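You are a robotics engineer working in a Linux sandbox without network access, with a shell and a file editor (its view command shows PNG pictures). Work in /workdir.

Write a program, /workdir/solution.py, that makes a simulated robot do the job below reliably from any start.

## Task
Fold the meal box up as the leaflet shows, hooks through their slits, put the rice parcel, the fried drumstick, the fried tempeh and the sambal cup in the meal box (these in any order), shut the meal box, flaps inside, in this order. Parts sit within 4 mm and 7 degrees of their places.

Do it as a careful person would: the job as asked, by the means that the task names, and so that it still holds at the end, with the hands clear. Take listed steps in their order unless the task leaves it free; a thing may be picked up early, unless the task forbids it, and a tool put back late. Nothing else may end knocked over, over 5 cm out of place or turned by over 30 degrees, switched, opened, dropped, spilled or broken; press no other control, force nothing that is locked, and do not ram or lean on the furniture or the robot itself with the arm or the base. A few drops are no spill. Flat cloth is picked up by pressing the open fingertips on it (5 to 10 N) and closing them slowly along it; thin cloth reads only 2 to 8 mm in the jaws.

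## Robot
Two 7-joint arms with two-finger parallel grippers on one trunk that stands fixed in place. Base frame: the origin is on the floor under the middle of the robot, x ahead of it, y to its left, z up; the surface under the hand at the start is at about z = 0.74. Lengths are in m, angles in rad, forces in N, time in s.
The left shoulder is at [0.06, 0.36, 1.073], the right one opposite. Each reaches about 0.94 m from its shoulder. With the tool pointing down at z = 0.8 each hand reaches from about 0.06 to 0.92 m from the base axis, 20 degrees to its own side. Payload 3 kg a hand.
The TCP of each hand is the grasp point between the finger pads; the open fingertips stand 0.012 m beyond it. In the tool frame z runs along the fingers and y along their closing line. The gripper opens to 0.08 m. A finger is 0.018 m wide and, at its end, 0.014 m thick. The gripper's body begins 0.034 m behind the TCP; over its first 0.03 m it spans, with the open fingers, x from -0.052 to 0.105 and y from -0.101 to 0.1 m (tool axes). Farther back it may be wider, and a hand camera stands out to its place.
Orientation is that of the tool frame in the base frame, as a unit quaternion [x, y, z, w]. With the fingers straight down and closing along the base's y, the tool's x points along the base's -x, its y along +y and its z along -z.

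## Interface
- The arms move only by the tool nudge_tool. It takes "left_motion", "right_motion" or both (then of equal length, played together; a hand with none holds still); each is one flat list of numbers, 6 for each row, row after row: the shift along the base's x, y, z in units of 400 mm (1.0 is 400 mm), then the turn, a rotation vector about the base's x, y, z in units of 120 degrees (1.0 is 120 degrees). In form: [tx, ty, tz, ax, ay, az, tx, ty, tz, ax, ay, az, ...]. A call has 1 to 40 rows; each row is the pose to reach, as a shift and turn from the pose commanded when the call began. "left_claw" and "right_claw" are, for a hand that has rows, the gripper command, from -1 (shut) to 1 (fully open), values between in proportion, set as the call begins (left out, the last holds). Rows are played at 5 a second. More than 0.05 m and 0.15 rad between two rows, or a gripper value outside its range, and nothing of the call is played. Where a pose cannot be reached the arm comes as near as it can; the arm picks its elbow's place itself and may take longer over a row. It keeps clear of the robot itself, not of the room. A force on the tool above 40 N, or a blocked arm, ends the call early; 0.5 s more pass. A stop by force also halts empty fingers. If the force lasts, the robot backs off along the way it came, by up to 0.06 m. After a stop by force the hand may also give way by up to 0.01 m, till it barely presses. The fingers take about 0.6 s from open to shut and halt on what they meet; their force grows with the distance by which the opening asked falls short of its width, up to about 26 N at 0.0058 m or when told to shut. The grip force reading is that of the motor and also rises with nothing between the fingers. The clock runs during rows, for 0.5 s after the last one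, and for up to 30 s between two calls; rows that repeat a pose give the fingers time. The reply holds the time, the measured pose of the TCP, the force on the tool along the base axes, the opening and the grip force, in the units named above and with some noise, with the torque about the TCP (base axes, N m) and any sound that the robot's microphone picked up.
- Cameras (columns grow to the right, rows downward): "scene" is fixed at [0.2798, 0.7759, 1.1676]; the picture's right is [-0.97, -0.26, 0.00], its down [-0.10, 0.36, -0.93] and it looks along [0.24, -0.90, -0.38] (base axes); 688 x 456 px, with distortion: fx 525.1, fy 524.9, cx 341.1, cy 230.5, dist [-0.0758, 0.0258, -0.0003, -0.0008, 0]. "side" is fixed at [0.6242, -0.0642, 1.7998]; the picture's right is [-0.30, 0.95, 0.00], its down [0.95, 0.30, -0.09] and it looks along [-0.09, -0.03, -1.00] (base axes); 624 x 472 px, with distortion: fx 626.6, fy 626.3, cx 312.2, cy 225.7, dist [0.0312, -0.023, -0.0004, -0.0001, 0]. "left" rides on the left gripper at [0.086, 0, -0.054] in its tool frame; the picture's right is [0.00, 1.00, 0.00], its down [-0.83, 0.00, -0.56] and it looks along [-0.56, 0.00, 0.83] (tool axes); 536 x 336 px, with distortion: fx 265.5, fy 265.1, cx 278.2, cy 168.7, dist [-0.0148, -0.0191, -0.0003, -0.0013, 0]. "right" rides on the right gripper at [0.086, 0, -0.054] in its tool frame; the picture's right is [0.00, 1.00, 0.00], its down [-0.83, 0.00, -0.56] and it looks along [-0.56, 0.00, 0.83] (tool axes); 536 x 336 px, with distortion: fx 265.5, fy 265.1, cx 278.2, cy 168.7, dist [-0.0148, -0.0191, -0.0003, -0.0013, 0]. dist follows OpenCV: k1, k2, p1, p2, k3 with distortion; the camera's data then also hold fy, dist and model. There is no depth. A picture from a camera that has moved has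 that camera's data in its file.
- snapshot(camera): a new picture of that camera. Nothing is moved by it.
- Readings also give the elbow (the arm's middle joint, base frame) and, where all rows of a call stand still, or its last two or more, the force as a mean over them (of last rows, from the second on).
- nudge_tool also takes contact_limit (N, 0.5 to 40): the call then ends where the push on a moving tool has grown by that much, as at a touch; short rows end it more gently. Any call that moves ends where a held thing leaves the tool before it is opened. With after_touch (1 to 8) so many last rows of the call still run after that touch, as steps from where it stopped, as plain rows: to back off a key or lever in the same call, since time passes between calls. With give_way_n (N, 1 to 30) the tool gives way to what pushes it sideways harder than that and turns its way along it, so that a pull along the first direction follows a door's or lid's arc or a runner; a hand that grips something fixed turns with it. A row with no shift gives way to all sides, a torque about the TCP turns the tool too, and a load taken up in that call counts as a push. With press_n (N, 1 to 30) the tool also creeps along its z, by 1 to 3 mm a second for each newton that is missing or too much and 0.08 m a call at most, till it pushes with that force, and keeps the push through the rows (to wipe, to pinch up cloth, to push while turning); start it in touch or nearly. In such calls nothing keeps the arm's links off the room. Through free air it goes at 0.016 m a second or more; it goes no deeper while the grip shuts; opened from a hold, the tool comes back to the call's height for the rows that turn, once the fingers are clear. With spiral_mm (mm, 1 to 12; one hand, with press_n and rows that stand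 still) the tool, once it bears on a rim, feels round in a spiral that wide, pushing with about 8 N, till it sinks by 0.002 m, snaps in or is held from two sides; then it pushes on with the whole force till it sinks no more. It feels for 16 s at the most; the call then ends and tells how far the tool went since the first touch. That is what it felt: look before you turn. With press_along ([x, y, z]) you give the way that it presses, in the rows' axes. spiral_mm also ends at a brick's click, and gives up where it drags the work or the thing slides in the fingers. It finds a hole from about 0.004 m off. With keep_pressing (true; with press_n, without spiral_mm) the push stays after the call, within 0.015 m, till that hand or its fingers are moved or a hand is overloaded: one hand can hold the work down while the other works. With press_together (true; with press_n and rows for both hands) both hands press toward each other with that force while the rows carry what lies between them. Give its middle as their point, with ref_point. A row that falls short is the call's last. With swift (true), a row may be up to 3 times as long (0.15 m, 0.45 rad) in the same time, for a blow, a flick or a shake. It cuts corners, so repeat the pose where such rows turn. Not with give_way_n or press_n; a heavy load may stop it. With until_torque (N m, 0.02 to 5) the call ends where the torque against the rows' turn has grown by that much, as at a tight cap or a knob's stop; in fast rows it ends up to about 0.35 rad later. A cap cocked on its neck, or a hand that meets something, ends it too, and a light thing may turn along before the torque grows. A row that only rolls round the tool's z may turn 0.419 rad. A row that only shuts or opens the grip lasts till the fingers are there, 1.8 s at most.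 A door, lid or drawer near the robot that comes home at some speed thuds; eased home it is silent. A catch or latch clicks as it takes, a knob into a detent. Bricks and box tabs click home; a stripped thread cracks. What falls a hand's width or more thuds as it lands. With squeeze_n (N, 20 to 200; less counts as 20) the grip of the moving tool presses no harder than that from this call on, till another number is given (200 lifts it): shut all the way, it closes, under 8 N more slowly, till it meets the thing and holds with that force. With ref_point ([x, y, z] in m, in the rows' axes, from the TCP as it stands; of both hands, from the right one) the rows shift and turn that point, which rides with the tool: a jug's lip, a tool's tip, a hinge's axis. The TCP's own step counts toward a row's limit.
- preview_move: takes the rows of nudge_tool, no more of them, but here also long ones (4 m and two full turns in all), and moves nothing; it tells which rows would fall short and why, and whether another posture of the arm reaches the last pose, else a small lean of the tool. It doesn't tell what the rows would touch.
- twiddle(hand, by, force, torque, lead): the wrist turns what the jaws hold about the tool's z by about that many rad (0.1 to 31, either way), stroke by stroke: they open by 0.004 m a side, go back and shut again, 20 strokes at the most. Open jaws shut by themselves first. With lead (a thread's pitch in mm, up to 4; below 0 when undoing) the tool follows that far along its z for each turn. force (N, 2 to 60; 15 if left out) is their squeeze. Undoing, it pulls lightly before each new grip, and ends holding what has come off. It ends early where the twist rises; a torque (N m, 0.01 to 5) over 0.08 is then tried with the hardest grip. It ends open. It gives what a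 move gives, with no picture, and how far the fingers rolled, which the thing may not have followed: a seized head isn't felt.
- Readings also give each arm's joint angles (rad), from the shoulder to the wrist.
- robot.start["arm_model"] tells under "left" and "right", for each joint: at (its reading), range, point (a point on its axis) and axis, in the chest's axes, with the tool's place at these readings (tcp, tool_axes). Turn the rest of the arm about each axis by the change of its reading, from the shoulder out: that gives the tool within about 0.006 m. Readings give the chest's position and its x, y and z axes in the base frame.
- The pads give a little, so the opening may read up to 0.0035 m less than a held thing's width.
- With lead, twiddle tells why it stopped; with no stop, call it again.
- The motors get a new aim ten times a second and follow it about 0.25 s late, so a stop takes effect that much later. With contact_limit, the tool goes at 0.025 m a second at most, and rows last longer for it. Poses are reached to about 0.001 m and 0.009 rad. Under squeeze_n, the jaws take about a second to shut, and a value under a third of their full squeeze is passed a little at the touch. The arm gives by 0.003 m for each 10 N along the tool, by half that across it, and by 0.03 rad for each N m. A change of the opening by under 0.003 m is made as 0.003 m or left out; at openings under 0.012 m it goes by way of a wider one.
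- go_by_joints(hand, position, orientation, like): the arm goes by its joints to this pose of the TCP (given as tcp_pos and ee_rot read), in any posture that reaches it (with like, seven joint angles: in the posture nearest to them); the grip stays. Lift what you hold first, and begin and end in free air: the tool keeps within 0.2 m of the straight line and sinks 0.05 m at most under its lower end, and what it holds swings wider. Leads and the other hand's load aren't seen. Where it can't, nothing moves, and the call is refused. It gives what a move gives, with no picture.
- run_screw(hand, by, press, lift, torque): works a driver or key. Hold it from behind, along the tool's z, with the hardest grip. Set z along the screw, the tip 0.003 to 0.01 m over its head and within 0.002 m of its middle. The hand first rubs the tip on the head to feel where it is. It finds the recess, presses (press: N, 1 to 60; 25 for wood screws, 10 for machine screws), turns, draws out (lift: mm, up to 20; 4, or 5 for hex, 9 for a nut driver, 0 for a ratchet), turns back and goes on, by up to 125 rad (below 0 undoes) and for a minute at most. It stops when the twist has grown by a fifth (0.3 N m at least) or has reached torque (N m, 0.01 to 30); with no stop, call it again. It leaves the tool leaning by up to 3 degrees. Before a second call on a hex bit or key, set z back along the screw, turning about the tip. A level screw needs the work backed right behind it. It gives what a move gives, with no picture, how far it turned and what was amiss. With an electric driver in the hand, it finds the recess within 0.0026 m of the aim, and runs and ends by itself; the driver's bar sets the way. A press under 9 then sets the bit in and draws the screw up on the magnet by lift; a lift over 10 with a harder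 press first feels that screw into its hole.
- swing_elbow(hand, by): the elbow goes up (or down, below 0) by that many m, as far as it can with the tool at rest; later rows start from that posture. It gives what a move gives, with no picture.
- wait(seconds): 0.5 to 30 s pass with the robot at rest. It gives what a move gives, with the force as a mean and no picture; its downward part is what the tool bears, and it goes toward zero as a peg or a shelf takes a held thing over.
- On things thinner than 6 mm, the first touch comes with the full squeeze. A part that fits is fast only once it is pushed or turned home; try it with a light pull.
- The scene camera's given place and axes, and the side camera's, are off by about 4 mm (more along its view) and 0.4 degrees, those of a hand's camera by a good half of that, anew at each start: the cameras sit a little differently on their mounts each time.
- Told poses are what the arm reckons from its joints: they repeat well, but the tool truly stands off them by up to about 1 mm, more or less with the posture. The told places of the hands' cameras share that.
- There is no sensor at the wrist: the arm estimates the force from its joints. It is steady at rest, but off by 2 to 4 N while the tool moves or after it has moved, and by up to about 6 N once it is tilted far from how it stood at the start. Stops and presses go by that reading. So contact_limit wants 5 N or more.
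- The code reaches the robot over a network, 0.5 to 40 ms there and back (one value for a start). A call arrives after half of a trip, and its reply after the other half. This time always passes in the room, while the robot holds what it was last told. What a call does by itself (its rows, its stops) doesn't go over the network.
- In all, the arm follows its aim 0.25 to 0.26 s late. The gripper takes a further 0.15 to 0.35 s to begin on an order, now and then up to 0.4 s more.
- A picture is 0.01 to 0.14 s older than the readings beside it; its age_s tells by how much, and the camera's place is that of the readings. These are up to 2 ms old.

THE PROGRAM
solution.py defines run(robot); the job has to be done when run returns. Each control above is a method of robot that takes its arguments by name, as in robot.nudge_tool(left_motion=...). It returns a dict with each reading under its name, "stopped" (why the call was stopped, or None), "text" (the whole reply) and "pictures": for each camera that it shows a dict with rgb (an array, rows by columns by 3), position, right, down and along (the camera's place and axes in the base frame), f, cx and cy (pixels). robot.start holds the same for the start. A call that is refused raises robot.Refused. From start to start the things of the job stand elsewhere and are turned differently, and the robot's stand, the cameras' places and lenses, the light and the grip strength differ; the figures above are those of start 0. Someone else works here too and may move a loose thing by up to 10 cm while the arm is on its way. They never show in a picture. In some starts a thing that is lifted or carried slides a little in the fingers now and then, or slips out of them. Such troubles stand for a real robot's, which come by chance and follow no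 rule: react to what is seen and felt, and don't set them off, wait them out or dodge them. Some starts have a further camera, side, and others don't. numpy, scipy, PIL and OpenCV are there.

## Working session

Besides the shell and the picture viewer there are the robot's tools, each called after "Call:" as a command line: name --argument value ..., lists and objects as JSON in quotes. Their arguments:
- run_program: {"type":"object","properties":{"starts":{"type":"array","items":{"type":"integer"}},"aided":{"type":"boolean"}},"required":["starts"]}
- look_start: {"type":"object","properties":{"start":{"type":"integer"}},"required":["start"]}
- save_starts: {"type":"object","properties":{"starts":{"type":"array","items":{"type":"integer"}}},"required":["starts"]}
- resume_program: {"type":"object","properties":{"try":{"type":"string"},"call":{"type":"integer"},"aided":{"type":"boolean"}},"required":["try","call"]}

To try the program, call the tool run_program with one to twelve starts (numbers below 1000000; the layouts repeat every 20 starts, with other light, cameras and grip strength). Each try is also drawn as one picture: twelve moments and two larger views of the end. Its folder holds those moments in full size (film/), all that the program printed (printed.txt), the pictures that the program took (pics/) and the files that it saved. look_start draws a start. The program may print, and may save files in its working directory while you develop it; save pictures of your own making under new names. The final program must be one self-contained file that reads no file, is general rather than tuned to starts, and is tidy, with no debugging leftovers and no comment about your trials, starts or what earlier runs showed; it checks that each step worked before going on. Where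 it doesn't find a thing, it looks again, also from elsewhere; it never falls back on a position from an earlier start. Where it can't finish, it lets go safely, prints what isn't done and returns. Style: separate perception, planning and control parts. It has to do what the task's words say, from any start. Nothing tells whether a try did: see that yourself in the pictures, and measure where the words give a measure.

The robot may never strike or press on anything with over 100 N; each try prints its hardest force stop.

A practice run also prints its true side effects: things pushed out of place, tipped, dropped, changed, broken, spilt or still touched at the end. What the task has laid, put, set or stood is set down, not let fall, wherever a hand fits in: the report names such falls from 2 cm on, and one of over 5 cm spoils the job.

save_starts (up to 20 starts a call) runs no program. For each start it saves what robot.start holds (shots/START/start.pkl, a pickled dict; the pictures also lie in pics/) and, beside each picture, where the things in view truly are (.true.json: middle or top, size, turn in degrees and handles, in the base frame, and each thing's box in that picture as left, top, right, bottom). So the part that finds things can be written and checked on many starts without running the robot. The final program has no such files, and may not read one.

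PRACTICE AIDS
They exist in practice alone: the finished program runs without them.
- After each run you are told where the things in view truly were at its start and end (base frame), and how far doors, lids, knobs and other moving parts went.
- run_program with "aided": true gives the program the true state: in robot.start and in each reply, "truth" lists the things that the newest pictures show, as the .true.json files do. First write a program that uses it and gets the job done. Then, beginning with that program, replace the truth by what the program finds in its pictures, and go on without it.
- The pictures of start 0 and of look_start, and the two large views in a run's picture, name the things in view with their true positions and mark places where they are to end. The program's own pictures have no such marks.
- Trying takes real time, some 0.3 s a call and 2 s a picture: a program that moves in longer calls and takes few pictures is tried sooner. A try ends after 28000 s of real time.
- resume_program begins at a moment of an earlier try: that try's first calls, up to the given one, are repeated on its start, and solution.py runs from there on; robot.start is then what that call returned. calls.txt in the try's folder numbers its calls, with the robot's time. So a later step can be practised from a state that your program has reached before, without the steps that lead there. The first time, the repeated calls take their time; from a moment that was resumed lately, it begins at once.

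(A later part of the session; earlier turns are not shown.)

```bash
cd /workdir; cat runs/081*/log.txt
```

```text
jam [-1.5  4.2 11.3] F [ 3.  15.8 33.4] tilt 74 [-1. 65. 56.] BW 74.5 [ -1. 110.   1.] [-0.5, None, None, 60.6, 89.9] yaw -1 gap 1.2 True
pressed [-1.3  2.9  6.4] F [ 0.7 12.9 21.6] tilt 80 [-1. 67. 58.] BW 74.5 [ -1. 110.   1.] [-0.5, 93.8, 85.5, 60.6, 89.9] yaw -4 gap 1.2 False
off [-1.4  2.9  6.1] F [-0.3 12.9 20.5] tilt 81 [-1. 66. 58.] BW 81.1 [  2. 105.   1.] [-0.6, 93.8, 85.5, 60.6, 89.9] yaw -4 gap 1.2 True
pressed [0.  1.7 4.2] F [ 0.7 10.4 15. ] tilt 83 [ 1. 66. 59.] BW 81.1 [  2. 105.   1.] [-0.6, 93.4, 71.8, 60.6, 89.9] yaw -6 gap 1.2 False
off [-0.4  1.9  4. ] F [-0.1  9.4 12.7] tilt 84 [-0. 66. 59.] BW 83.8 [  3. 102.   1.] [-0.6, 93.4, 71.8, 60.6, 89.9] yaw -6 gap 1.2 True
pressed [0.1 1.6 3.7] F [ 0.5  8.9 12.2] tilt 84 [ 1. 67. 59.] BW 83.8 [  3. 102.   1.] [-0.6, 92.8, 66.4, 60.6, 89.9] yaw -6 gap 1.2 False
off [-0.4  1.6  3.7] F [-0.1  8.8 11.7] tilt 84 [-0. 67. 59.] BW 84.3 [  3. 101.   1.] [-0.7, 92.8, 66.4, 60.6, 89.9] yaw -6 gap 1.2 True
77 [-0.1  1.7  2. ] F [1.  5.2 7.5] tilt 71 [ 0. 52. 58.] BW 71.4 [  2. 100.   3.] [-0.7, 92.8, 66.4, 60.6, 89.9] yaw -5 gap 1.2 True
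62 [-0.8  1.2  1.3] F [2.4 3.3 5.7] tilt 57 [-0. 38. 53.] BW 57.5 [ 2. 98.  4.] [-0.7, 92.8, 66.4, 60.6, 89.9] yaw -5 gap 1.2 True
48 [-0.5 -0.   0.4] F [0.5 2.3 4.3] tilt 43 [-1. 24. 46.] BW 44.2 [ 1. 96.  7.] [-0.7, 92.8, 66.4, 60.6, 89.9] yaw -4 gap 1.2 True
34 [-0.3  1.  -0.1] F [0.4 0.6 0.2] tilt 29 [-1. 15. 36.] BW 40.4 [ 1. 94. 14.] [-0.7, 92.8, 66.4, 60.6, 89.9] yaw -3 gap 0.9 True
19 [-0.1  0.4  0.9] F [2.1 1.2 1.9] tilt 15 [-0.  7. 24.] BW 39.7 [ 1. 89. 22.] [-0.7, 92.8, 66.4, 60.6, 89.9] yaw -2 gap 0.9 True
5 [0.7 0.2 0.2] F [0.4 0.9 1.4] tilt 5 [ 1.  3. 10.] BW 39.6 [ 2. 83. 29.] [-0.7, 92.8, 66.4, 60.6, 89.9] yaw 0 gap 0.9 True
0 [-0.5 -0.3  4.8] F [ 1.2  1.3 13.2] tilt 5 [-0. -2.  9.] BW 39.5 [ 1. 78. 27.] [-0.7, 92.8, 66.4, 60.6, 89.9] yaw 0 gap 1.2 True
free [-0.6 -0.1  4.9] F [ 1.4 -0.3  3.7] tilt 0 [-0. -1.  1.] BW 38.9 [ 1. 79. 19.] [-0.7, 92.8, 66.4, 60.6, 89.9] yaw -1 gap 20.1 True
away [ 0.4 -0.3 -0.4] F [ 2.7 -0.6  1.4] tilt 0 [-0. -1.  1.] BW 38.9 [ 1. 79. 19.] [-0.7, 92.8, 66.4, 60.6, 89.9] yaw -1 gap 20.1 True
away [-0.2 -0.1  0.2] F [0.6 0.4 0.9] tilt 0 [-0. -1.  1.] BW 38.9 [ 1. 79. 19.] [-0.7, 92.8, 70.6, 60.6, 89.9] yaw -1 gap 20.1 True
away [-0.1  0.5 -0.2] F [1.3 2.3 1.3] tilt 0 [-0. -1.  1.] BW 38.9 [ 1. 79. 19.] [-0.7, 60.9, 70.6, 60.6, 89.9] yaw -1 gap 20.1 False
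```

```bash
cd /workdir; python3 dev/mk.py x19.py MODE=1
```

```text
(no output)
```

Call:
resume_program --try "076_start299" --call 278 --aided true

```text
start 299: the program ran to its end; ended at 530 s after 22 calls; force stops 0; side effects: none; picture: runs/082_start299/film.png
truly, at the start (base frame, m): meal box middle [0.587, 0.01, 0.741], turned -104.0 degrees; rice parcel middle [0.615, -0.447, 0.76], turned -138.0 degrees; meal box inside top [0.587, 0.01, 0.741], turned -104.0 degrees; fried drumstick middle [0.546, 0.284, 0.759], turned 61.0 degrees; fried tempeh middle [0.63, 0.246, 0.753], turned 47.0 degrees; sambal cup middle [0.547, -0.38, 0.757], turned -134.0 degrees; meal box front left hook middle [0.546, 0.16, 0.741], turned to 0.0 degrees (shut 90.0, open 0.0); meal box front left corner tab middle [0.53, 0.137, 0.741], turned to 0.0 degrees (shut 90.0, open 0.0); meal box left wall middle [0.615, 0.124, 0.741], turned to 0.0 degrees (shut 90.0, open 0.0); yellow tray middle [0.575, 0.281, 0.746], turned 53.0 degrees; meal box back left hook middle [0.694, 0.123, 0.741], turned to 0.0 degrees (shut 90.0, open 0.0); meal box front wall middle [0.503, 0.031, 0.741], turned to -0.0 degrees (shut 90.0, open 0.0); meal box back left corner tab middle [0.696, 0.095, 0.741], turned to 0.0 degrees (shut 90.0, open 0.0); meal box back wall middle [0.671, -0.011, 0.741], turned to -0.0 degrees (shut 90.0, open 0.0); meal box left lid wing middle [0.778, 0.061, 0.741], turned to 0.0 degrees (shut 90.0, open 0.0); meal box front right corner tab middle [0.478, -0.075, 0.741], turned to 0.0 degrees (shut 90.0, open 0.0)
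truly, at the end (base frame, m): meal box middle [0.516, -0.017, 0.741], turned 92.0 degrees; rice parcel middle [0.615, -0.447, 0.76], turned -138.0 degrees; meal box inside top [0.516, -0.017, 0.741], turned 92.0 degrees; fried drumstick middle [0.546, 0.284, 0.759], turned 61.0 degrees; fried tempeh middle [0.63, 0.246, 0.753], turned 47.0 degrees; sambal cup middle [0.547, -0.38, 0.757], turned -134.0 degrees; meal box back left hook middle [0.472, -0.124, 0.782], turned to 74.9 degrees (shut 90.0, open 0.0); meal box back right hook middle [0.466, 0.088, 0.781], turned to 89.9 degrees (shut 90.0, open 0.0); meal box left lid wing middle [0.377, -0.114, 0.82], turned to 35.5 degrees (shut 90.0, open 0.0); meal box right lid wing middle [0.372, 0.073, 0.819], turned to 34.1 degrees (shut 90.0, open 0.0); meal box left wall middle [0.519, -0.104, 0.77], turned to 90.9 degrees (shut 90.0, open 0.0); meal box right wall middle [0.514, 0.071, 0.77], turned to 90.8 degrees (shut 90.0, open 0.0); meal box front left corner tab middle [0.562, -0.117, 0.768], turned to 52.7 degrees (shut 90.0, open 0.0); meal box back left corner tab middle [0.451, -0.118, 0.771], turned to 61.1 degrees (shut 90.0, open 0.0); meal box back right corner tab middle [0.445, 0.081, 0.771], turned to 60.6 degrees (shut 90.0, open 0.0); meal box front right corner tab middle [0.553, 0.075, 0.768], turned to 90.3 degrees (shut 90.0, open 0.0)
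truly, parts that move: meal box front left hook turns from 90 (shut) to 0 (open) degrees: 0 at the start, 0 to 89.8 on the way, 89.8 at the end; meal box front left corner tab turns from 90 (shut) to 0 (open) degrees: 0 at the start, 0 to 90.6 on the way, 52.7 at the end; meal box left wall turns from 90 (shut) to 0 (open) degrees: 0 at the start, 0 to 120.2 on the way, 90.9 at the end; meal box back left hook turns from 90 (shut) to 0 (open) degrees: 0 at the start, 0 to 90 on the way, 74.9 at the end; meal box front wall turns from 90 (shut) to 0 (open) degrees: -0 at the start, -0 to 90.4 on the way, 90.2 at the end; meal box back left corner tab turns from 90 (shut) to 0 (open) degrees: 0 at the start, 0 to 95.9 on the way, 61.1 at the end; meal box back wall turns from 90 (shut) to 0 (open) degrees: -0 at the start, -0 to 86.7 on the way, 40.8 at the end; meal box left lid wing turns from 90 (shut) to 0 (open) degrees: 0 at the start, 0 to 35.5 on the way, 35.5 at the end
```

```bash
cd /workdir; cat runs/082*/log.txt; cat dev/see.py | sed -n 1,330p
```

```text
jam [-1.5  4.2 11.3] F [ 3.  15.8 33.4] tilt 74 [-1. 65. 56.] BW 74.5 [ -1. 110.   1.] [-0.5, None, None, 60.6, 89.9] yaw -1 gap 1.2 True
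drag 10 [-1.1  3.3  6.6] F [ 3.3 10.7 19.7] tilt 80 [-1. 71. 58.] BW 80.9 [ -1. 110.   1.] [-0.5, None, None, 60.6, 89.9] yaw -1 gap 1.2 True
drag 20 [-0.5  0.2  2.3] F [0.7 3.7 6.4] tilt 86 [-1. 77. 59.] BW 85.9 [ -1. 110.   1.] [-0.5, None, None, 60.6, 89.9] yaw -1 gap 1.2 True
drag 25 [-0.1  0.3  1.9] F [-0.7  2.9  3.8] tilt 87 [-1. 82. 59.] BW 86.6 [ -1. 114.   1.] [-0.5, None, None, 60.6, 89.9] yaw -1 gap 1.2 True
drag 10 [-0.8  1.6  2.1] F [-0.3  6.   7.4] tilt 86 [-1. 69. 59.] BW 86.5 [ -1. 101.   1.] [-0.4, None, None, 60.6, 89.9] yaw -1 gap 1.2 True
drag 0 [-0.3  1.6  1.8] F [-0.2  6.4  7.4] tilt 86 [-2. 58. 59.] BW 86.5 [-1. 91.  1.] [-0.4, None, None, 60.6, 89.9] yaw -1 gap 1.2 True
pressed [0.3 0.8 1.8] F [1.4 5.4 6.7] tilt 87 [-1. 58. 59.] BW 86.5 [-1. 91.  1.] [-0.4, 95.9, 74.9, 60.6, 89.9] yaw -1 gap 1.2 False
off [0.  0.8 1.7] F [0.8 5.8 7.2] tilt 87 [-1. 58. 59.] BW 86.7 [-1. 90.  1.] [-0.5, 95.9, 74.9, 60.6, 89.9] yaw -1 gap 1.2 True
77 [0.1 0.6 1.1] F [0.4 3.2 4.6] tilt 73 [-1. 44. 57.] BW 73.1 [ 0. 89.  1.] [-0.5, 95.9, 74.9, 60.6, 89.9] yaw -1 gap 1.2 True
62 [-0.3  0.8  1.4] F [1.  4.3 5.2] tilt 59 [-1. 30. 51.] BW 59.1 [-1. 89.  1.] [-0.5, 95.9, 74.9, 60.6, 89.9] yaw -1 gap 1.2 True
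48 [-0.1 -0.1  1.2] F [1.  2.8 5.7] tilt 44 [-1. 18. 42.] BW 44.5 [ 0. 88.  1.] [-0.5, 95.9, 74.9, 60.6, 89.9] yaw -1 gap 1.2 True
34 [-0.3  0.3  0.7] F [1.4 1.5 3.7] tilt 30 [-1. 10. 30.] BW 42.6 [ 0. 89.  8.] [-0.5, 95.9, 74.9, 60.6, 89.9] yaw -1 gap 1.2 True
19 [-0.2  0.5  0.5] F [ 0.4 -0.   2.3] tilt 15 [-0.  5. 17.] BW 41.2 [-1. 87. 14.] [-0.5, 95.9, 74.9, 60.6, 89.9] yaw -1 gap 1.2 True
5 [0.  0.2 0.1] F [ 2.1 -0.2  3.6] tilt 1 [-0.  2.  2.] BW 41.1 [-0. 82. 20.] [-0.5, 95.9, 74.9, 60.6, 89.9] yaw -1 gap 0.9 True
0 [-0.6 -0.   4.7] F [ 2.9  3.6 16.8] tilt 0 [-0. -2.  1.] BW 40.9 [-1. 78. 20.] [-0.5, 95.9, 74.9, 60.6, 89.9] yaw 0 gap 1.2 True
free [-0.4 -0.3  4.9] F [ 2.8 -1.3  2.1] tilt 0 [-1. -2.  1.] BW 40.8 [-1. 78. 20.] [-0.5, 95.9, 74.9, 60.6, 89.9] yaw 0 gap 20.1 True
away [-0.1 -0.1  0.5] F [ 1.6 -1.2  0.7] tilt 0 [-1. -2.  1.] BW 40.8 [-1. 78. 20.] [-0.5, 95.9, 74.9, 60.6, 89.9] yaw 0 gap 20.1 True
away [-0.3  0.7 -0.4] F [2.1 0.2 2. ] tilt 0 [-1. -2.  1.] BW 40.8 [-1. 78. 20.] [-0.5, 95.9, 74.9, 60.6, 89.9] yaw 0 gap 20.1 True
away [ 0.1 -0.2 -0.4] F [0.7 0.1 2.7] tilt 0 [-1. -2.  1.] BW 40.8 [-1. 78. 20.] [-0.5, 61.1, 74.9, 60.6, 89.9] yaw 0 gap 20.1 False
# ======================================================================================
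# Perception
# ======================================================================================

MAP_CELL = 2
MAP_X, MAP_Y = np.arange(200, 1000, MAP_CELL), np.arange(-800, 800, MAP_CELL)
LIGHT, NAVY, ORANGE, BACKGROUND = range(4)
DIRECTIONS = 8


def block(xs, ys, heights):
    """The corners of a block in the tool frame, with its heights taken from the fingertips."""
    return [(x, y, TIP - height) for x in xs for y in ys for height in heights]


def hand_blocks(gap, whole):
    """Convex pieces that cover the fingers, or the whole hand."""
    fingers = [block((-11, 11), (s * gap / 2 - 2 * s, s * (gap / 2 + 16)), (-1,))
               + block((-12, 12), (s * gap / 2 - 2 * s, s * (gap / 2 + 30)), (36, 46)) for s in (1, -1)]
    body = [block((-32, 32), (-103, 103), (45, 115)), block((-55, 110), (-18, 18), (56, 100)),
            block((-60, 60), (-60, 60), (110, 270))]
    return fingers + body if whole else fingers


class View:
    """A hand camera's picture, freed of distortion, and which of its pixels the robot leaves clear."""

    def __init__(self, hand, picture, mounts, robot_parts, arm_offset):
        self.hand, self.mounts = hand, mounts
        axes = np.column_stack([picture[axis] for axis in ("right", "down", "along")])
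        self.told = Pose(1000 * vec(*picture["position"]) + arm_offset, Rotation.from_matrix(axes).as_matrix())
        self.lens = vec((picture["f"], 0, picture["cx"]), (0, picture.get("fy", picture["f"]), picture["cy"]),
                        (0, 0, 1))
        rgb = np.asarray(picture["rgb"], np.float32)
        maps = cv2.initUndistortRectifyMap(self.lens, vec(*picture.get("dist", [0] * 5)), None, self.lens,
                                           rgb.shape[1::-1], cv2.CV_32F)
        self.rgb = cv2.GaussianBlur(cv2.remap(rgb, *maps, cv2.INTER_LINEAR), (0, 0), 0.6)
        clear = cv2.remap(np.ones(rgb.shape[:2], np.uint8), *maps, cv2.INTER_NEAREST)
        for part in robot_parts:
            clear[self.silhouette([part]) > 0] = 0
        self.clear = cv2.erode(clear, np.ones((7, 7)), borderValue=0)

    @property
    def pose(self):
        return self.told @ self.mounts[self.hand]

    def project(self, points):
        seen = np.maximum(self.pose.inverse().apply(points), (-np.inf, -np.inf, 5)) @ self.lens.T
        return seen[..., :2] / seen[..., 2:]

    def rays(self, pixels):
        return np.insert(pixels, 2, 1, axis=-1) @ np.linalg.inv(self.lens).T @ self.pose.R.T

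    def on_level(self, pixels, z):
        rays = self.rays(pixels)
        return self.pose.p + rays * (z - self.pose.p[2]) / np.minimum(rays[..., 2:], -1e-3)

    def silhouette(self, convex_parts):
        image = np.zeros(self.rgb.shape[:2], np.uint8)
        for part in convex_parts:
            hull = cv2.convexHull(np.round(16 * self.project(part)).astype(np.int32))
            cv2.fillConvexPoly(image, hull, 1, shift=4)
        return image

    def as_map(self, image, level=TABLE):
        """An image of this view laid out on the table, with rows along MAP_X and columns along MAP_Y."""
        cells = np.column_stack([(0, MAP_CELL, 0), (MAP_CELL, 0, 0), vec(MAP_X[0], MAP_Y[0], level) - self.pose.p])
        to_picture = self.lens @ self.pose.R.T @ cells
        laid = cv2.warpPerspective(image, to_picture, (len(MAP_Y), len(MAP_X)),
                                   flags=cv2.INTER_LINEAR | cv2.WARP_INVERSE_MAP)
        rows, columns = np.ogrid[:len(MAP_X), :len(MAP_Y)]
        laid[to_picture[2, 0] * columns + to_picture[2, 1] * rows + to_picture[2, 2] < 5] = 0
        return laid

    @cached_property
    def edge_maps(self):
        """For each direction, how much each cell of the table's map speaks for an edge near it, or against."""
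        plan = cv2.GaussianBlur(self.as_map(self.rgb), (0, 0), 1)
        slope_x, slope_y = np.gradient(plan, axis=(0, 1))
        usual = np.sqrt(cv2.blur(np.sum(slope_x ** 2 + slope_y ** 2, axis=2), (11, 11)) + 2)
        clear, maps = self.as_map(self.clear), []
        for angle in np.arange(DIRECTIONS) * 180 / DIRECTIONS:
            across = np.linalg.norm(slope_x * float(cos(angle)) + slope_y * float(sin(angle)), axis=2)
            along = np.linalg.norm(slope_y * float(cos(angle)) - slope_x * float(sin(angle)), axis=2)
            sharp = cv2.dilate(np.clip((across - along) / (0.5 + usual), 0, 1), np.ones((3, 3)))
            maps.append(np.pad((cv2.blur(sharp, (3, 3)) - 0.25) * clear, 1))
        return maps

    @cached_property
    def colours(self):
        """Hue, saturation and value, with the grey of the table and the robot taken as neutral."""
        smooth = cv2.GaussianBlur(self.rgb, (0, 0), 0.8)
        grey = (smooth.min(axis=2) > 0.7 * smooth.max(axis=2)) & (smooth.min(axis=2) > 40)
        cast = np.median(smooth[grey] / smooth[grey].mean(axis=1, keepdims=True), axis=0) if grey.any() else 1
        return cv2.split(cv2.cvtColor(smooth / cast / 255, cv2.COLOR_RGB2HSV))

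    def coloured(self, hues, saturation):
        hue, strength, value = self.colours
        return ((hue - hues[0]) % 360 < hues[1] - hues[0]) & (strength > saturation) & (value > 0.08) & (self.clear > 0)


def read_at(image, pixels):
    flat = np.clip(pixels, -9, 9999).astype(np.float32).reshape(len(pixels), -1, 2)
    return cv2.remap(image, flat, None, cv2.INTER_LINEAR).reshape(pixels.shape[:-1] + image.shape[2:])


def trace_blank():
    """Points round all panels and slits, as rows of panel number, x, y and outward direction; and a chart of
    the flat blank that tells the panel at each square millimetre."""
    points, chart = [], np.full((600, 600), len(PANELS), np.uint8)
    for number, panel in enumerate(PANELS.values()):
        for loop, sense in [(panel.outline, 1)] + [(slit, -1) for slit in panel.slits]:
            cv2.fillPoly(chart, [np.round(loop[:, ::-1] + 300).astype(np.int32)], number if sense > 0 else len(PANELS))
            for a, b in zip(loop, np.roll(loop, -1, axis=0)):
                length = np.linalg.norm(b - a)
                normal = vec(b[1] - a[1], a[0] - b[0]) / length
                normal *= sense * np.sign(normal @ (a - loop.mean(axis=0)))
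                count = int(length // 3.5)
                points += [(number, *(a + (b - a) * (k + 0.5) / count), *normal) for k in range(count)]
    return np.array(points), chart


RIM, CHART = trace_blank()


class Box:
    """Where the box is believed to be, and how far each crease is believed to be folded."""

    def __init__(self, frame, angles):
        self.frame, self.angles = frame, angles

    def moved(self, x=0, y=0, yaw=0):
        return Box(flat_pose(self.frame.p[0] + x, self.frame.p[1] + y, TABLE, self.frame.yaw + yaw), self.angles)

    def folded(self, angles):
        return Box(self.frame, {**self.angles, **angles})

    @cached_property
    def placements(self):
        poses = [self.frame @ pose for pose in panel_poses(self.angles).values()]
        return np.array([pose.R for pose in poses]), np.array([pose.p for pose in poses])

    def place(self, panels, flat_points):
        turns, shifts = self.placements
        return np.einsum("nij,nj->ni", turns[panels], flat_points) + shifts[panels]

    def seen_from(self, point):
        """A point in each panel's own frame."""
        turns, shifts = self.placements
        return np.einsum("pi,pij->pj", point - shifts, turns)

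    def first_hit(self, origin, rays):
        """The number of the panel that each ray meets first; one past the last panel for none."""
        eyes, rays = self.seen_from(origin)[:, None], rays @ self.placements[0]
        reach = (CARD / 2 - eyes[..., 2]) / (rays[..., 2] + 1e-9)
        cells = np.clip(np.round(eyes + reach[..., None] * rays) + 300, 0, 599).astype(int)
        hit = (CHART[cells[..., 0], cells[..., 1]] == np.arange(len(PANELS))[:, None]) & (reach > 0)
        return np.where(hit.any(axis=0), np.where(hit, reach, np.inf).argmin(axis=0), len(PANELS))


class Edges:
    """The points of the box's edges at which a view should show a change of colour."""

    def __init__(self, view, box, whole=False):
        panel = RIM[:, 0].astype(int)
        eyes = box.seen_from(view.pose.p)
        outside = [ORANGE if name == "lid" else NAVY for name in PANELS]
        colour = np.append(np.where(eyes[:, 2] > CARD / 2, LIGHT, outside), BACKGROUND)
        cut_shows = np.sum((eyes[panel, :2] - RIM[:, 1:3]) * RIM[:, 3:], axis=1) > 0
        flat = np.column_stack([RIM[:, 1:3], CARD * ((colour[panel] == LIGHT) | (colour[panel] == NAVY) & cut_shows)])
        out = np.insert(RIM[:, 3:], 2, 0, axis=1)
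        point = box.place(panel, flat)
        pixel = view.project(point)
        along = view.project(box.place(panel, flat + np.cross(out, (0, 0, 1)))) - pixel
        size = np.linalg.norm(along, axis=1) + 1e-9
        along /= size[:, None]
        normal = along[:, ::-1] * (1, -1)
        normal *= np.sign(np.sum(normal * (view.project(box.place(panel, flat + out)) - pixel), axis=1))[:, None]
        within, beyond = (box.first_hit(view.pose.p, view.rays(pixel + k * normal)) for k in (-2, 2))
        keep = (within == panel) & (colour[beyond] != colour[panel])
        if not whole:
            keep &= read_at(view.clear, pixel) > 0
        self.view, self.panel, self.flat, self.point = view, panel[keep], flat[keep], point[keep]
        self.pixel, self.along, self.normal = pixel[keep], along[keep], normal[keep]
        self.weight = np.minimum(size[keep], 1)
        self.brightens = ((colour[panel] == NAVY) * 1.0 - (colour[beyond] == NAVY))[keep]

    def contrast(self, offsets):
        """How strongly the colour changes so many pixels out from each point; 1 is a faint edge."""
        if not len(self.pixel):
            return np.zeros((0, len(offsets)))
        centres = (self.pixel[:, None, None] + offsets[:, None, None] * self.normal[:, None, None]
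                   + vec(-1.5, 0, 1.5)[:, None] * self.along[:, None, None])
        inner, outer = (read_at(self.view.rgb, centres + k * self.normal[:, None, None]).mean(axis=2) for k in (-1, 1))
        return np.where(self.brightens[:, None] == 0, np.linalg.norm(outer - inner, axis=2) / 10,
                        np.maximum(self.brightens[:, None] * (outer - inner)[..., 0], 0) / 14)

    def support(self):
        """From -1 to 1 for each point, as the picture belies or bears out an edge there."""
        strength = self.contrast(vec(-0.7, 0, 0.7)).max(axis=1) ** 2
        return self.weight * (strength - 1) / (strength + 1)

    def match(self, reach):
        """How far out from each point the picture's edge lies, and how much that can be trusted."""
        offsets = np.arange(-reach - 1, reach + 1.1, 0.5)
        contrast = ndimage.gaussian_filter1d(self.contrast(offsets), 1, axis=1)
        before, at, after = contrast[:, :-2], contrast[:, 1:-1], contrast[:, 2:]
        merit = at * (at > before) * (at >= after) / (1 + (offsets[1:-1] / reach) ** 2)
        best = np.arange(len(merit)), merit.argmax(axis=1)
        fine = 0.25 * (after - before)[best] / np.maximum((2 * at - before - after)[best], 1e-6)
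        trust = self.weight * (merit[best] > 0) * at[best] ** 2 / (at[best] ** 2 + 2)
        return offsets[1:-1][best[1]] + np.clip(fine, -0.5, 0.5), trust

    def shift(self, box, mount=Pose()):
        """How far the points move outward in the picture for another state of the box or the camera's mount."""
        camera = self.view.pose
        points = (camera @ (camera @ mount).inverse()).apply(box.place(self.panel, self.flat))
        return np.sum((self.view.project(points) - self.pixel) * self.normal, axis=1)


def support(views, box):
    return sum(Edges(view, box).support().sum() for view in views)


def agreement(views, box):
    """From -1 to 1, how well the views bear out this state of the box."""
    return support(views, box) / (20 + sum(Edges(view, box).weight.sum() for view in views))


def search_box(views, box, reach, swing):
    """The best rough place for the box, within reach and swing of where it is believed to be."""
    shifts, found = steps(-reach, reach, 4), []
    for yaw in steps(-swing, swing, 3):
        votes = np.zeros((len(shifts), len(shifts)))
        for view in views:
            edges = Edges(view, box.moved(yaw=yaw), whole=True)
            spots = view.on_level(edges.pixel, TABLE)
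            runs = view.on_level(edges.pixel + edges.along, TABLE) - spots
            directions = np.round((heading(runs.T) + 90) * DIRECTIONS / 180).astype(int) % DIRECTIONS
            gains = (view.pose.p[2] - TABLE) / np.maximum(view.pose.p[2] - edges.point[:, 2], 1)
            for spot, direction, gain in list(zip(spots, directions, gains))[::3]:
                if gain < 1.6:
                    rows, columns = (np.clip((spot[k] + gain * shifts - axis[0]) / MAP_CELL + 1.5, 0, len(axis) + 1)
                                     .astype(int) for k, axis in enumerate((MAP_X, MAP_Y)))
                    votes += view.edge_maps[direction][rows][:, columns]
        row, column = np.unravel_index(votes.argmax(), votes.shape)
        found.append((votes.max(), shifts[row], shifts[column], yaw))
    return box.moved(*max(found)[1:])


def scan_crease(views, box, name, low, high):
    """The box with the one crease at the angle that the views bear out best; in doubt, the believed one."""
    def merit(angle):
        return support(views, box.folded({name: angle})) - min(abs(angle - box.angles[name]) / 15, 1)
    return box.folded({name: max([box.angles[name], *steps(low, high, 140 / PANELS[name].length)], key=merit)})


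def small_motion(values):
    return Pose(values[:3], Rotation.from_rotvec(np.radians(values[3:])).as_matrix())


def fit_box(views, box, creases=(), mounts=None):
    """Fit the box's place and the named creases to the edges in the views; with mounts, correct these too."""
    count = 3 + len(creases)
    hands = list(mounts or ())
    doubt = vec(10, 10, 5, *[4] * len(creases), *[2, 2, 3, 0.2, 0.2, 0.2] * len(hands))
    total = np.zeros(len(doubt))

    def changed(step):
        turned = {name: box.angles[name] + by for name, by in zip(creases, step[3:])}
        return box.moved(*step[:3]).folded(turned), dict(zip(hands, map(small_motion, step[count:].reshape(-1, 6))))

    for reach in [8] * bool(mounts) + [5, 3, 2, 1.5]:
        edges = [Edges(view, box) for view in views]
        offset, trust = np.hstack([each.match(reach) for each in edges])
        slopes = np.column_stack([np.hstack([each.shift(trial, moves.get(each.view.hand, Pose())) for each in edges])
                                  for trial, moves in map(changed, 0.01 * np.eye(len(doubt)))]) / 0.01
        step = np.zeros(len(doubt))
        for _ in range(8):
            weighted = slopes.T * trust / (1 + ((offset - slopes @ step) / (0.4 * reach)) ** 2)
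            step = np.linalg.solve(weighted @ slopes + np.diag(doubt ** -2), weighted @ offset - total / doubt ** 2)
        total += step
        box, moves = changed(step)
        for hand, move in moves.items():
            mounts[hand] = mounts[hand] @ move
    return box


def calibrate_camera(views, box, mounts):
    """Correct a camera's mount by its views of the flat blank; returns the blank as it sees it, if they agree."""
    before, box = dict(mounts), box.folded({"lid": 0})
    for _ in range(3):
        box = fit_box(views, box, mounts=mounts)
    if min(agreement([view], box) for view in views) > 0.2:
        return box
    mounts.update(before)
    return None


def locate_box(views, box, doubts, reach=130, swing=36):
    """The state of the box that the views bear out, or None. Doubts gives ranges for creases that may have moved."""
    def refined(guess):
        for name, (low, high) in doubts.items():
            guess = scan_crease(views, guess, name, low, high)
        return fit_box(views, guess, list({"lid": None, **doubts}))

    found = [refined(fit_box(views, box))]
    if agreement(views, found[0]) < 0.55:
        found.append(refined(fit_box(views, search_box(views, box, reach, swing))))
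    best = max(found, key=lambda each: support(views, each))
    return best if agreement(views, best) > 0.2 else None


class Table:
    """The table's front edge, and the room on it that the trays and the leaflet leave."""

    FREE_DEPTH = 315

    def __init__(self, views):
        self.edge = self.find_edge(views)
        taken = sum(view.as_map(np.uint8(view.coloured(*colour))) for view in views for colour in (YELLOW, PINK)) > 0
        taken = ndimage.binary_opening(taken, iterations=2)
        taken[MAP_X > (self.edge or 0) + self.FREE_DEPTH] = True
        self.room = MAP_CELL * (ndimage.distance_transform_edt(~taken) - ndimage.distance_transform_edt(taken))

    @staticmethod
    def find_edge(views):
        """Of the lines that run right across in front of the robot, the farthest; the others are on the floor."""
        lines, seen = 0, 0
        for view in views:
```

```bash
cd /workdir
grep -B3 -H "^tipped" runs/0[5-7]*/log.txt | grep '!!' | cut -c1-220 | head; grep -n -A32 "hook in the four" runs/069_start255/log.txt | sed -n 18,75p | cut -c1-200; cat dev/geo.py | sed -n '/^class Panel/,$p' | head -90; grep -n "def lookout" -A8 dev/plan.py;  grep -n "def folding_place" -A12 dev/plan.py
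```

```text
87:== 13 hook in the four corners 449.9
88-pinched 1.40 458.6 l[-0.1  0.1 -0.2] F[ 1. -0. -2.] | [-0.  2.  2.] -1 t1 
89-tipped 464.3 l[-0.4  2.6  0.7] F[1. 3. 1.] | [-2. 75. 38.] -3 t59 RW=92.6
90-pressed 468.8 r[-1.3 -0.1  0.7] F[-3.  1.  1.] l[0.3 1.5 0.1] F[4. 4. 0.] | [ 0. 75. 37.] -3 t59 
91-tipped 471.6 l[-0.3  0.7  0.4] F[2. 4. 0.] | [-1. 75. 37.] -3 t58 RW=93.3
92-pressed 475.9 r[-0.6 -0.4  0.4] F[-3. -1.  0.] l[0.4 0.9 0.1] F[3. 3. 0.] | [ 0. 75. 36.] -3 t58 FRH=92.1
93-tipped 478.9 l[-0.4  0.9  0.5] F[0. 2. 1.] | [-1. 75. 37.] -3 t58 
94-pressed 483.1 r[-0.8 -0.3  0.4] F[-3. -1.  0.] l[0.5 0.8 0.3] F[3. 3. 0.] | [ 0. 75. 37.] -3 t58 
95-LOOK41 500.7 lr [ 529.6 -146.5] 93.7 a0.82 err[ 0.5 -0.6] -0.3 LID=-1/-2 BW=-1/-1 FRT=84/90 BLT=60/60 FLT=85/90
96:== 13 hook in the four corners 500.7
97-pinched 1.30 509.3 l[-0.1  0.6 -0.6] F[-1.  2. -1.] | [-0.  2.  2.] 0 t0 BW=-1.3 RW=90.5
98-tipped 515.1 l[-0.4  2.   2.6] F[0. 2. 7.] | [-2. 61. 59.] 0 t90 BW=89.8 RW=89.8
99-   !! heard: click
100-pressed 519.1 r[-1.8 -0.5  0.3] F[-5. -0. -1.] l[1.1 1.2 2.3] F[3. 2. 5.] | [ 0. 61. 59.] -1 t90 BLT=90.6 RW=90.8
101-LOOK43 537.2 lr [ 535.8 -146.8] 93.2 a0.75 err[ 0.1 -0.8] -0.1 LID=-3/-1 BW=91/90 FRT=86/90 BLT=88/91 FLT=87/90
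102:== 13 hook in the four corners RETRY 537.2
103-LOOK45 540.0 lr [ 535.8 -146.8] 93.2 a0.74 err[ 0.2 -0.8] -0.2 FRT=87/90 BLT=88/91 FLT=87/90
104-   !! heard: click
105-squeeze 0 546.8 l[ 0.3  0.6 -0.2] F[1. 1. 0.] r[0.1 0.1 0.1] F[-1. -0.  1.] | [-1. -1.  1.] -1 t0 BRT=88.1
106-squeeze 4 547.7 l[ 3.3 -0.6 -0.4] F[6. 1. 1.] r[-3.3 -0.6  0.7] F[-8. -0.  1.] | [-1. -1.  1.] -1 t0 BRT=90.7
107-off 549.1 | [-1. -0.  1.] -1 t0 
108-LOOK47 551.8 lr [ 537.3 -147.4] 92.2 a0.71 err[ 0.6 -1.3] 0.0 BRT=88/91 FRT=86/90 BLT=88/91 FLT=87/90
109-== 14 square the left wall 551.8
110-pinched 2.30 557.8 l[-0.4  0.5 -0.1] F[ 1.  1. -2.] | [-2.  1.  1.] -0 t0 BRT=90 LID=-1 RW=89.6
111-LOOK49 564.9 lr [ 537.1 -148.7] 92.0 a0.72 err[ 0.3 -1.1] -0.2 BRT=88/90 FRT=86/90 BLT=88/91 FLT=86/90
112-squared RW=89.6 LW=90.4 FRT=90.1 FLT=90.2 BRT=90.0 BLT=90.6 564.9 | [-0.  1.  1.] -0 t0 
113-== 15 square the right wall 564.9
114-pinched 2.30 571.0 r[ 0.4 -0.2 -0.2] F[ 1. -1. -0.] | [1. 1. 1.] -0 t0 LW=89.6
115-LOOK51 577.8 lr [ 536.8 -147.7] 92.3 a0.71 err[ 0.2 -0.8] 0.0 BRT=87/90 FRT=86/90 BLT=89/90 FLT=87/90
116-squared RW=89.6 LW=89.6 FRT=90.1 FLT=90.1 BRT=90.0 BLT=90.0 577.8 | [-0.  1.  1.] -0 t0 
117-== 16 turn the box round 577.8
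118-pinched 1.20 586.7 r[-0.3  0.1  0.1] F[ 1. -1.  2.] | [-0.  1.  1.] -0 t0 
119-LOOK53 604.2 lr [ 537.  -148.9] -90.3 a0.75 err[-0.1  1. ] -0.3 BRT=89/90 FRT=87/90 BLT=89/90 FLT=86/90
120-== 17 put the rice parcel in the box 604.2
121-LOOK55 610.2 lr [ 537.6 -148.6] -90.4 a0.67 err[-0.4  1.6] -0.4 
122-  food55 parcel err[510.4 179.7   0. ] -25 0.48t 0.28t
123-  food55 parcel err[0.2 0.6 0. ] -2 0.87t 0.51t
124-  food56 parcel err[-0.1  1.5  0. ] 0 0.88t 0.39
125-  food57 parcel err[0.2 1.6 0. ] 0 0.88t 0.42
126-grasp 50.5 52.8 7.2
127-LOOK58 633.6 l [ 536.2 -147.7] -90.8 a0.61 err[-1.3  0.2] -0.8 
128-spot [29.  4. 26.] 0 held err[ 0.8  0.8 -0.7] 1
129-down 0.6 gap 52.8 638.1 r[-0.4  0.2  0.6] F[-0. -1.  1.] | [ 1. -0.  1.] 1 t0 
130-LOOK60 643.7 rl [ 536.5 -147.7] -90.7 a0.65 err[-1.3  0.5] -0.7 
131-  food60 parcel
132-  stock parcel [29.  8.] 0 err[0.2 0.9 2. ] 0 t0;
133-shove 0 [array([-16.5,   4. ]), array([-10.5,   4. ]), array([8.5, 4. ])]
134-shoved 650.0 r[ 0.1 -0.3 -0.4] F[-2. -0. -0.] | [ 1. -0.  1.] 1 t0 
class Panel:
    """A piece of the blank. Its crease frame has x across the panel, y along the crease and z inside."""

    def __init__(self, parent, hinge, outward, outline, slits=()):
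        self.parent = parent
        self.crease = flat_pose(*hinge, CARD / 2, outward)
        self.outline = np.array(outline, float)
        self.slits = [np.array(slit, float) for slit in slits]
        self.length = np.max((self.outline - hinge) @ self.crease.R[:2, 0])

    def fold(self, angle):
        """The motion that takes the panel from flat to folded, with its parent lying flat."""
        return self.crease @ Pose(R=turn("y", -angle)) @ self.crease.inverse()


def rectangle(x0, x1, y0, y1):
    return [(x0, y0), (x1, y0), (x1, y1), (x0, y1)]


def cut_blank():
    tab = vec((90.3, 62.6), (130.3, 62.6), (130.3, 93), (120.5, 105.6), (109.3, 112.6), (90.3, 113.6))
    hook = vec((130.3, 66.7), (135.5, 66.7), (141.5, 72), (141.5, 81), (135.5, 86.6), (130.3, 86.6))
    wing = vec((86, 119.3), (107.5, 138), (107.5, 209), (86, 226.7))
    tuck = [(82, 230.5), (79, 245), (64, 258.5), (-64, 258.5), (-79, 245), (-82, 230.5)]
    panels = {"floor": Panel(None, (0, 0), 0, rectangle(-88, 88, -58, 58))}
    for end in (FRONT, BACK):
        panels["wall", end] = Panel("floor", (0, 58 * end), 90 * end, rectangle(-90.3, 90.3, 58 * end, 116 * end))
    panels["lid"] = Panel(("wall", BACK), (0, 116), 90, rectangle(-86, 86, 116, 230.5))
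    panels["tuck"] = Panel("lid", (0, 230.5), 90, tuck)
    for side in HANDS:
        outward = 90 - 90 * side
        slits = [rectangle(96.6 * side, 118.8 * side, 12.5 * end, 19.5 * end) for end in (FRONT, BACK)]
        panels["side", side] = Panel("floor", (88 * side, 0), outward,
                                     rectangle(88 * side, 146 * side, -57.5, 57.5), slits)
        panels["wing", side] = Panel("lid", (86 * side, 0), outward, wing * (side, 1))
        for end in (FRONT, BACK):
            panels["tab", side, end] = Panel(("wall", end), (90.3 * side, 0), outward, tab * (side, end))
            panels["hook", side, end] = Panel(("tab", side, end), (130.3 * side, 0), outward, hook * (side, end))
    return panels


PANELS = cut_blank()
TABS = [("tab", side, end) for end in ENDS for side in HANDS]
WINGS = [("wing", side) for side in HANDS]


def panel_poses(angles):
    """For each panel, the motion from its place in the flat blank to its place at these fold angles."""
    poses = {"floor": Pose()}
    for name, panel in PANELS.items():
        if panel.parent:
            poses[name] = poses[panel.parent] @ panel.fold(angles.get(name, 0))
    return poses


def lump(y, z, half_sizes, squareness=2):
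    """Points on a rounded body about (0, y, z)."""
    around, up = np.meshgrid(np.arange(0, 360, 15), np.arange(-75, 90, 15))
    rays = np.stack([cos(up) * cos(around), cos(up) * sin(around), sin(up)], axis=-1).reshape(-1, 3)
    return rays / np.linalg.norm(rays, squareness, axis=1, keepdims=True) * half_sizes + (0, y, z)


class Food:
    """A food as convex parts. Its frame lies under its middle, with y along it; a turn by period leaves it alike."""

    def __init__(self, name, colour, period, *parts):
        self.name, self.colour, self.period, self.parts = name, colour, period, parts
        self.width, self.length, self.height = np.ptp(np.vstack(parts), axis=0)


# A colour is a range of hues and the least saturation.
YELLOW, PINK, RED, FRIED, WHITE = ((45, 75), 0.35), ((300, 355), 0.23), ((-9, 15), 0.35), ((12, 41), 0.35), None
RICE = Food("rice parcel", WHITE, 180, lump(0, 16, (27.5, 36.5, 14.5), 3.3))
DRUMSTICK = Food("fried drumstick", FRIED, 360, lump(-21, 15, (21, 31, 14.5)), lump(25, 9, (10.5, 26, 9), 2.5))
TEMPEH = Food("fried tempeh", FRIED, 180, lump(0, 9, (17, 25, 9), 10))
CUP = Food("sambal cup", RED, 15, vec(*[(radius * cos(a), radius * sin(a), z) for a in range(0, 360, 15)
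                                        for radius, z in ((15, 0), (21.5, 23), (21.5, 26))]))
TOPPLED_CUP = Food(CUP.name, RED, 360, Pose((0, 13, 14.5), turn("x", 75)).apply(*CUP.parts))
UPTURNED_CUP = Food(CUP.name, RED, 15, Pose((0, 0, CUP.height), turn("x", 180)).apply(*CUP.parts))
86:def lookout(side, height=260, out=170):
87-    return Pose((out * side, 0, height), hand_axes(outward(side), 10))
88-
89-
90-def calibration_poses(hand):
91-    """Places from which one camera sees the blank from three sides, from near and from far."""
92-    return [Pose((x * hand, y, z), hand_axes(outward(hand) + swing * hand, pitch)) for x, y, z, swing, pitch in
93-            ((-20, 75, 200, 110, 0), (-20, -75, 200, -110, 0), (70, -80, 150, 0, 0), (170, 110, 200, 0, 10))]
94-
111:def folding_place(table):
112-    """The lid hangs over the table's edge but the hooks do not, and the fingers have room round the blank."""
113-    outline = vec(*[(share * np.interp(y, (-145, -95, -15), (140, 170, 175)), y)
114-                    for share in steps(-1, 1, 0.25) for y in steps(-145, 100, 16)])
115-    return roomiest(table, outline, 90, (table.edge + np.clip(520 - table.edge, 115, 130), 0), inset=100)
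116-
117-
118-def tipping_place(table, frame):
119-    """Far enough from the table's edge for the back wall to bear on the table."""
120-    return frame.shifted(max(table.edge + 115 - frame.p[0], 0))
121-
122-
123-def packing_place(table, frame):
```

```bash
cd /workdir; for d in runs/068* runs/069* runs/074*; do n=${d##*start}; echo $((n%20)) $n $(grep -h "^goal" $d/log.txt | head -1) $(grep -h "^edge" $d/log.txt | head -1); done | sort -n; sed -n '/def find_edge/,/^class /p' dev/see.py; sed -n 70,88p runs/069_start255/log.txt | cut -c1-170
```

```text
0 200 goal 346 [476. 0. 740.] edge [(322, 0.68), (346, 0.97)]
1 221 goal 342 [472. 0. 740.] edge [(320, 0.66), (340, 1.0), (342, 1.0)]
2 202 goal 442 [557. 0. 740.] edge [(322, 0.66), (360, 0.65), (368, 0.65), (400, 0.57), (438, 1.0), (440, 1.0), (442, 1.0)]
3 203 goal 338 [468. 0. 740.] edge [(322, 0.53), (338, 0.85)]
3 283 goal 344 [474. 0. 740.] edge [(322, 0.53), (344, 0.84)]
4 204 goal 340 [470. 0. 740.] edge [(320, 0.61), (336, 1.0), (338, 1.0), (340, 1.0)]
4 284 goal 342 [472. 0. 740.] edge [(320, 0.57), (338, 1.0), (340, 1.0), (342, 1.0)]
5 225 goal 442 [557. 0. 740.] edge [(320, 0.7), (360, 0.61), (402, 0.55), (436, 1.0), (438, 1.0), (440, 1.0), (442, 1.0)]
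6 206 goal 342 [ 472. -105. 740.] edge [(320, 0.64), (338, 1.0), (340, 1.0), (342, 1.0)]
6 226 goal 344 [ 474. -105. 740.] edge [(320, 0.61), (340, 1.0), (342, 1.0), (344, 1.0)]
7 207 goal 342 [472. 0. 740.] edge [(322, 0.6), (338, 1.0), (340, 1.0), (342, 1.0)]
8 208 goal 442 [557. 0. 740.] edge [(320, 0.71), (322, 0.71), (360, 0.66), (400, 0.55), (438, 1.0), (440, 1.0), (442, 1.0)]
9 229 goal 342 [472. 0. 740.] edge [(324, 0.51), (342, 0.75)]
10 210 goal 442 [547. -65. 740.] edge [(322, 0.66), (364, 0.67), (400, 0.63), (438, 1.0), (440, 1.0), (442, 1.0)]
10 230 goal 442 [557. -70. 740.] edge [(320, 0.67), (364, 0.69), (398, 0.61), (440, 1.0), (442, 1.0)]
10 290 goal 442 [557. -70. 740.] edge [(322, 0.68), (362, 0.69), (400, 0.6), (422, 0.43), (440, 1.0), (442, 1.0)]
11 231 goal 340 [ 460. -125. 740.] edge [(318, 0.62), (338, 1.0), (340, 1.0)]
11 291 goal 346 [ 466. -125. 740.] edge [(322, 0.67), (340, 1.0), (342, 1.0), (344, 1.0), (346, 1.0)]
12 212 goal 440 [555. 50. 740.] edge [(324, 0.69), (360, 0.65), (400, 0.59), (440, 0.92)]
12 272 goal 436 [551. 50. 740.] edge [(322, 0.7), (360, 0.61), (402, 0.53), (436, 0.93)]
13 213 goal 386 [ 516. -115. 740.] edge [(300, 0.65), (302, 0.65), (346, 0.71), (386, 0.94), (514, 0.33)]
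13 273 goal 388 [ 518. -115. 740.] edge [(300, 0.66), (346, 0.73), (388, 0.93), (516, 0.31)]
14 234 goal 396 [511. -10. 740.] edge [(302, 0.66), (342, 0.68), (392, 0.93), (396, 0.93)]
14 274 goal 392 [512. -10. 740.] edge [(300, 0.65), (340, 0.69), (392, 0.93)]
15 215 goal 436 [ 536. -145. 740.] edge [(318, 0.67), (360, 0.68), (400, 0.64), (436, 0.9)]
15 235 goal 438 [ 538. -145. 740.] edge [(320, 0.67), (368, 0.69), (400, 0.57), (438, 0.89)]
15 255 goal 436 [ 536. -145. 740.] edge [(320, 0.68), (358, 0.66), (360, 0.66), (398, 0.58), (420, 0.41), (436, 0.89)]
15 275 goal 434 [ 534. -145. 740.] edge [(318, 0.7), (358, 0.69), (398, 0.59), (418, 0.39), (434, 0.9)]
16 236 goal 392 [507. -80. 740.] edge [(304, 0.66), (344, 0.71), (390, 0.76), (392, 0.76)]
16 276 goal 386 [506. -80. 740.] edge [(300, 0.65), (340, 0.71), (386, 0.77)]
17 237 goal 444 [559. 0. 740.] edge [(322, 0.71), (360, 0.64), (400, 0.55), (440, 1.0), (442, 1.0), (444, 1.0), (540, 0.33)]
17 277 goal 442 [557. 0. 740.] edge [(320, 0.72), (366, 0.67), (398, 0.53), (400, 0.53), (418, 0.37), (420, 0.37), (422, 0.37), (436, 1.0), (438, 1.0), (440, 1.0), (442, 1.0), (538, 0.33)]
18 238 goal 394 [519. 0. 740.] edge [(302, 0.7), (344, 0.68), (390, 1.0), (392, 1.0), (394, 1.0)]
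18 278 goal 394 [519. 0. 740.] edge [(302, 0.69), (304, 0.69), (346, 0.74), (388, 1.0), (390, 1.0), (392, 1.0), (394, 1.0)]
19 219 goal 392 [517. -15. 740.] edge [(302, 0.68), (348, 0.68), (388, 1.0), (390, 1.0), (392, 1.0)]
19 279 goal 394 [509. -15. 740.] edge [(300, 0.72), (346, 0.77), (388, 1.0), (390, 1.0), (392, 1.0), (394, 1.0)]
    def find_edge(views):
        """Of the lines that run right across in front of the robot, the farthest; the others are on the floor."""
        lines, seen = 0, 0
        for view in views:
            plan = cv2.GaussianBlur(view.as_map(np.log(view.rgb + 10)), (0, 0), sigmaX=4, sigmaY=0.7)
            slope = np.linalg.norm(np.gradient(plan, axis=0), axis=2)
            usual = cv2.blur(slope, (1, 15))
            clear = (view.as_map(view.clear) > 0) & (np.abs(MAP_Y) < 450)
            lines = lines | ndimage.maximum_filter1d((slope > 1.7 * usual + 0.004) & clear, 3, axis=0)
            seen = seen | clear
        share = lines.sum(axis=1) / np.maximum(seen.sum(axis=1), 200) * (MAP_X < 600)
        rows = np.flatnonzero((share > 0.55) & (share == ndimage.maximum_filter1d(share, 9)))
        trace_edge(share)  #DEV
        return MAP_X[rows[-1]] if len(rows) else None

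    def room_at(self, points):
        return read_at(self.room, (points[..., ::-1] - (MAP_Y[0], MAP_X[0])) / MAP_CELL)


def correlation(inner, outer, squares, share):
    """How well a likeness image tells a shape, which takes up a share of an area, from the rest of the area."""
    mean = share * inner + (1 - share) * outer
    return (inner - outer) * np.sqrt(share * (1 - share) / (np.maximum(squares - mean ** 2, 0) + 0.001))


class FoodFinder:
== 13 hook in the four corners 383.2
LOOK34 390.3 l [ 536.8 -143.7] 93.3 a0.84 err[ 0.2 -0.8] -0.1 
caught up 1.4 aim 1.4 du -2.6 399.1 l[ 0.3 -1.4  0.8] F[ 1. -3. -1.] | [-0.  1.  1.] -0 t0 FRH=92.8
caught up 1.4 aim 0.6 du -2.5 401.4 l[ 0.1 -1.5  1.2] F[-0. -2. -1.] | [-0.  1.  1.] -0 t0 
caught up 1.4 aim 0.6 du -2.9 404.0 l[ 0.9 -3.1  1.5] F[-0. -6. -1.] | [-0.  1.  1.] 1 t0 
caught up 1.4 aim -0.1 du -2.9 406.7 l[ 1.1 -3.1  1.1] F[-1. -5. -2.] | [-0.  1.  1.] 1 t0 
prised 409.6 l[ 0.6 -2.1  1.6] F[ 1. -5. -1.] | [-0.  2.  1.] 1 t0 FW=42.5
   !! heard: click
pressed 417.0 l[ 2.8 -1.4  0.2] F[ 7. -3. -2.] r[ 0.2 -1.2  8.8] F[-0.  4. 25.] | [-0.  1.  1.] 1 t0 FRT=90.7 FW=89
off 418.3 | [-0.  1.  1.] 1 t0 
LOOK36 425.2 lr [ 536.6 -144.2] 93.4 a0.78 err[-0.3 -1.6] -0.2 FRT=85/91 FW=87/89
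== 13 hook in the four corners 425.2
LOOK37 434.1 r [ 536.8 -145.2] 93.5 a0.72 err[-0.2 -0.8] 0.2 
   !! heard: click
pressed 442.3 r[-2.7 -0.4  0.5] F[-6. -2.  0.] l[-0.9 -1.   9.1] F[ 5.  3. 21.] | [0. 1. 1.] 0 t0 BRT=60.6 FLT=90.7
off 443.6 | [0. 1. 1.] 0 t0 
LOOK39 449.9 lr [ 537.1 -144.6] 93.5 a0.80 err[ 0.4 -1.1] -0.0 FRT=84/90 FW=87/89 FLT=85/91
== 13 hook in the four corners 449.9
pinched 1.40 458.6 l[-0.1  0.1 -0.2] F[ 1. -0. -2.] | [-0.  2.  2.] -1 t1 
```

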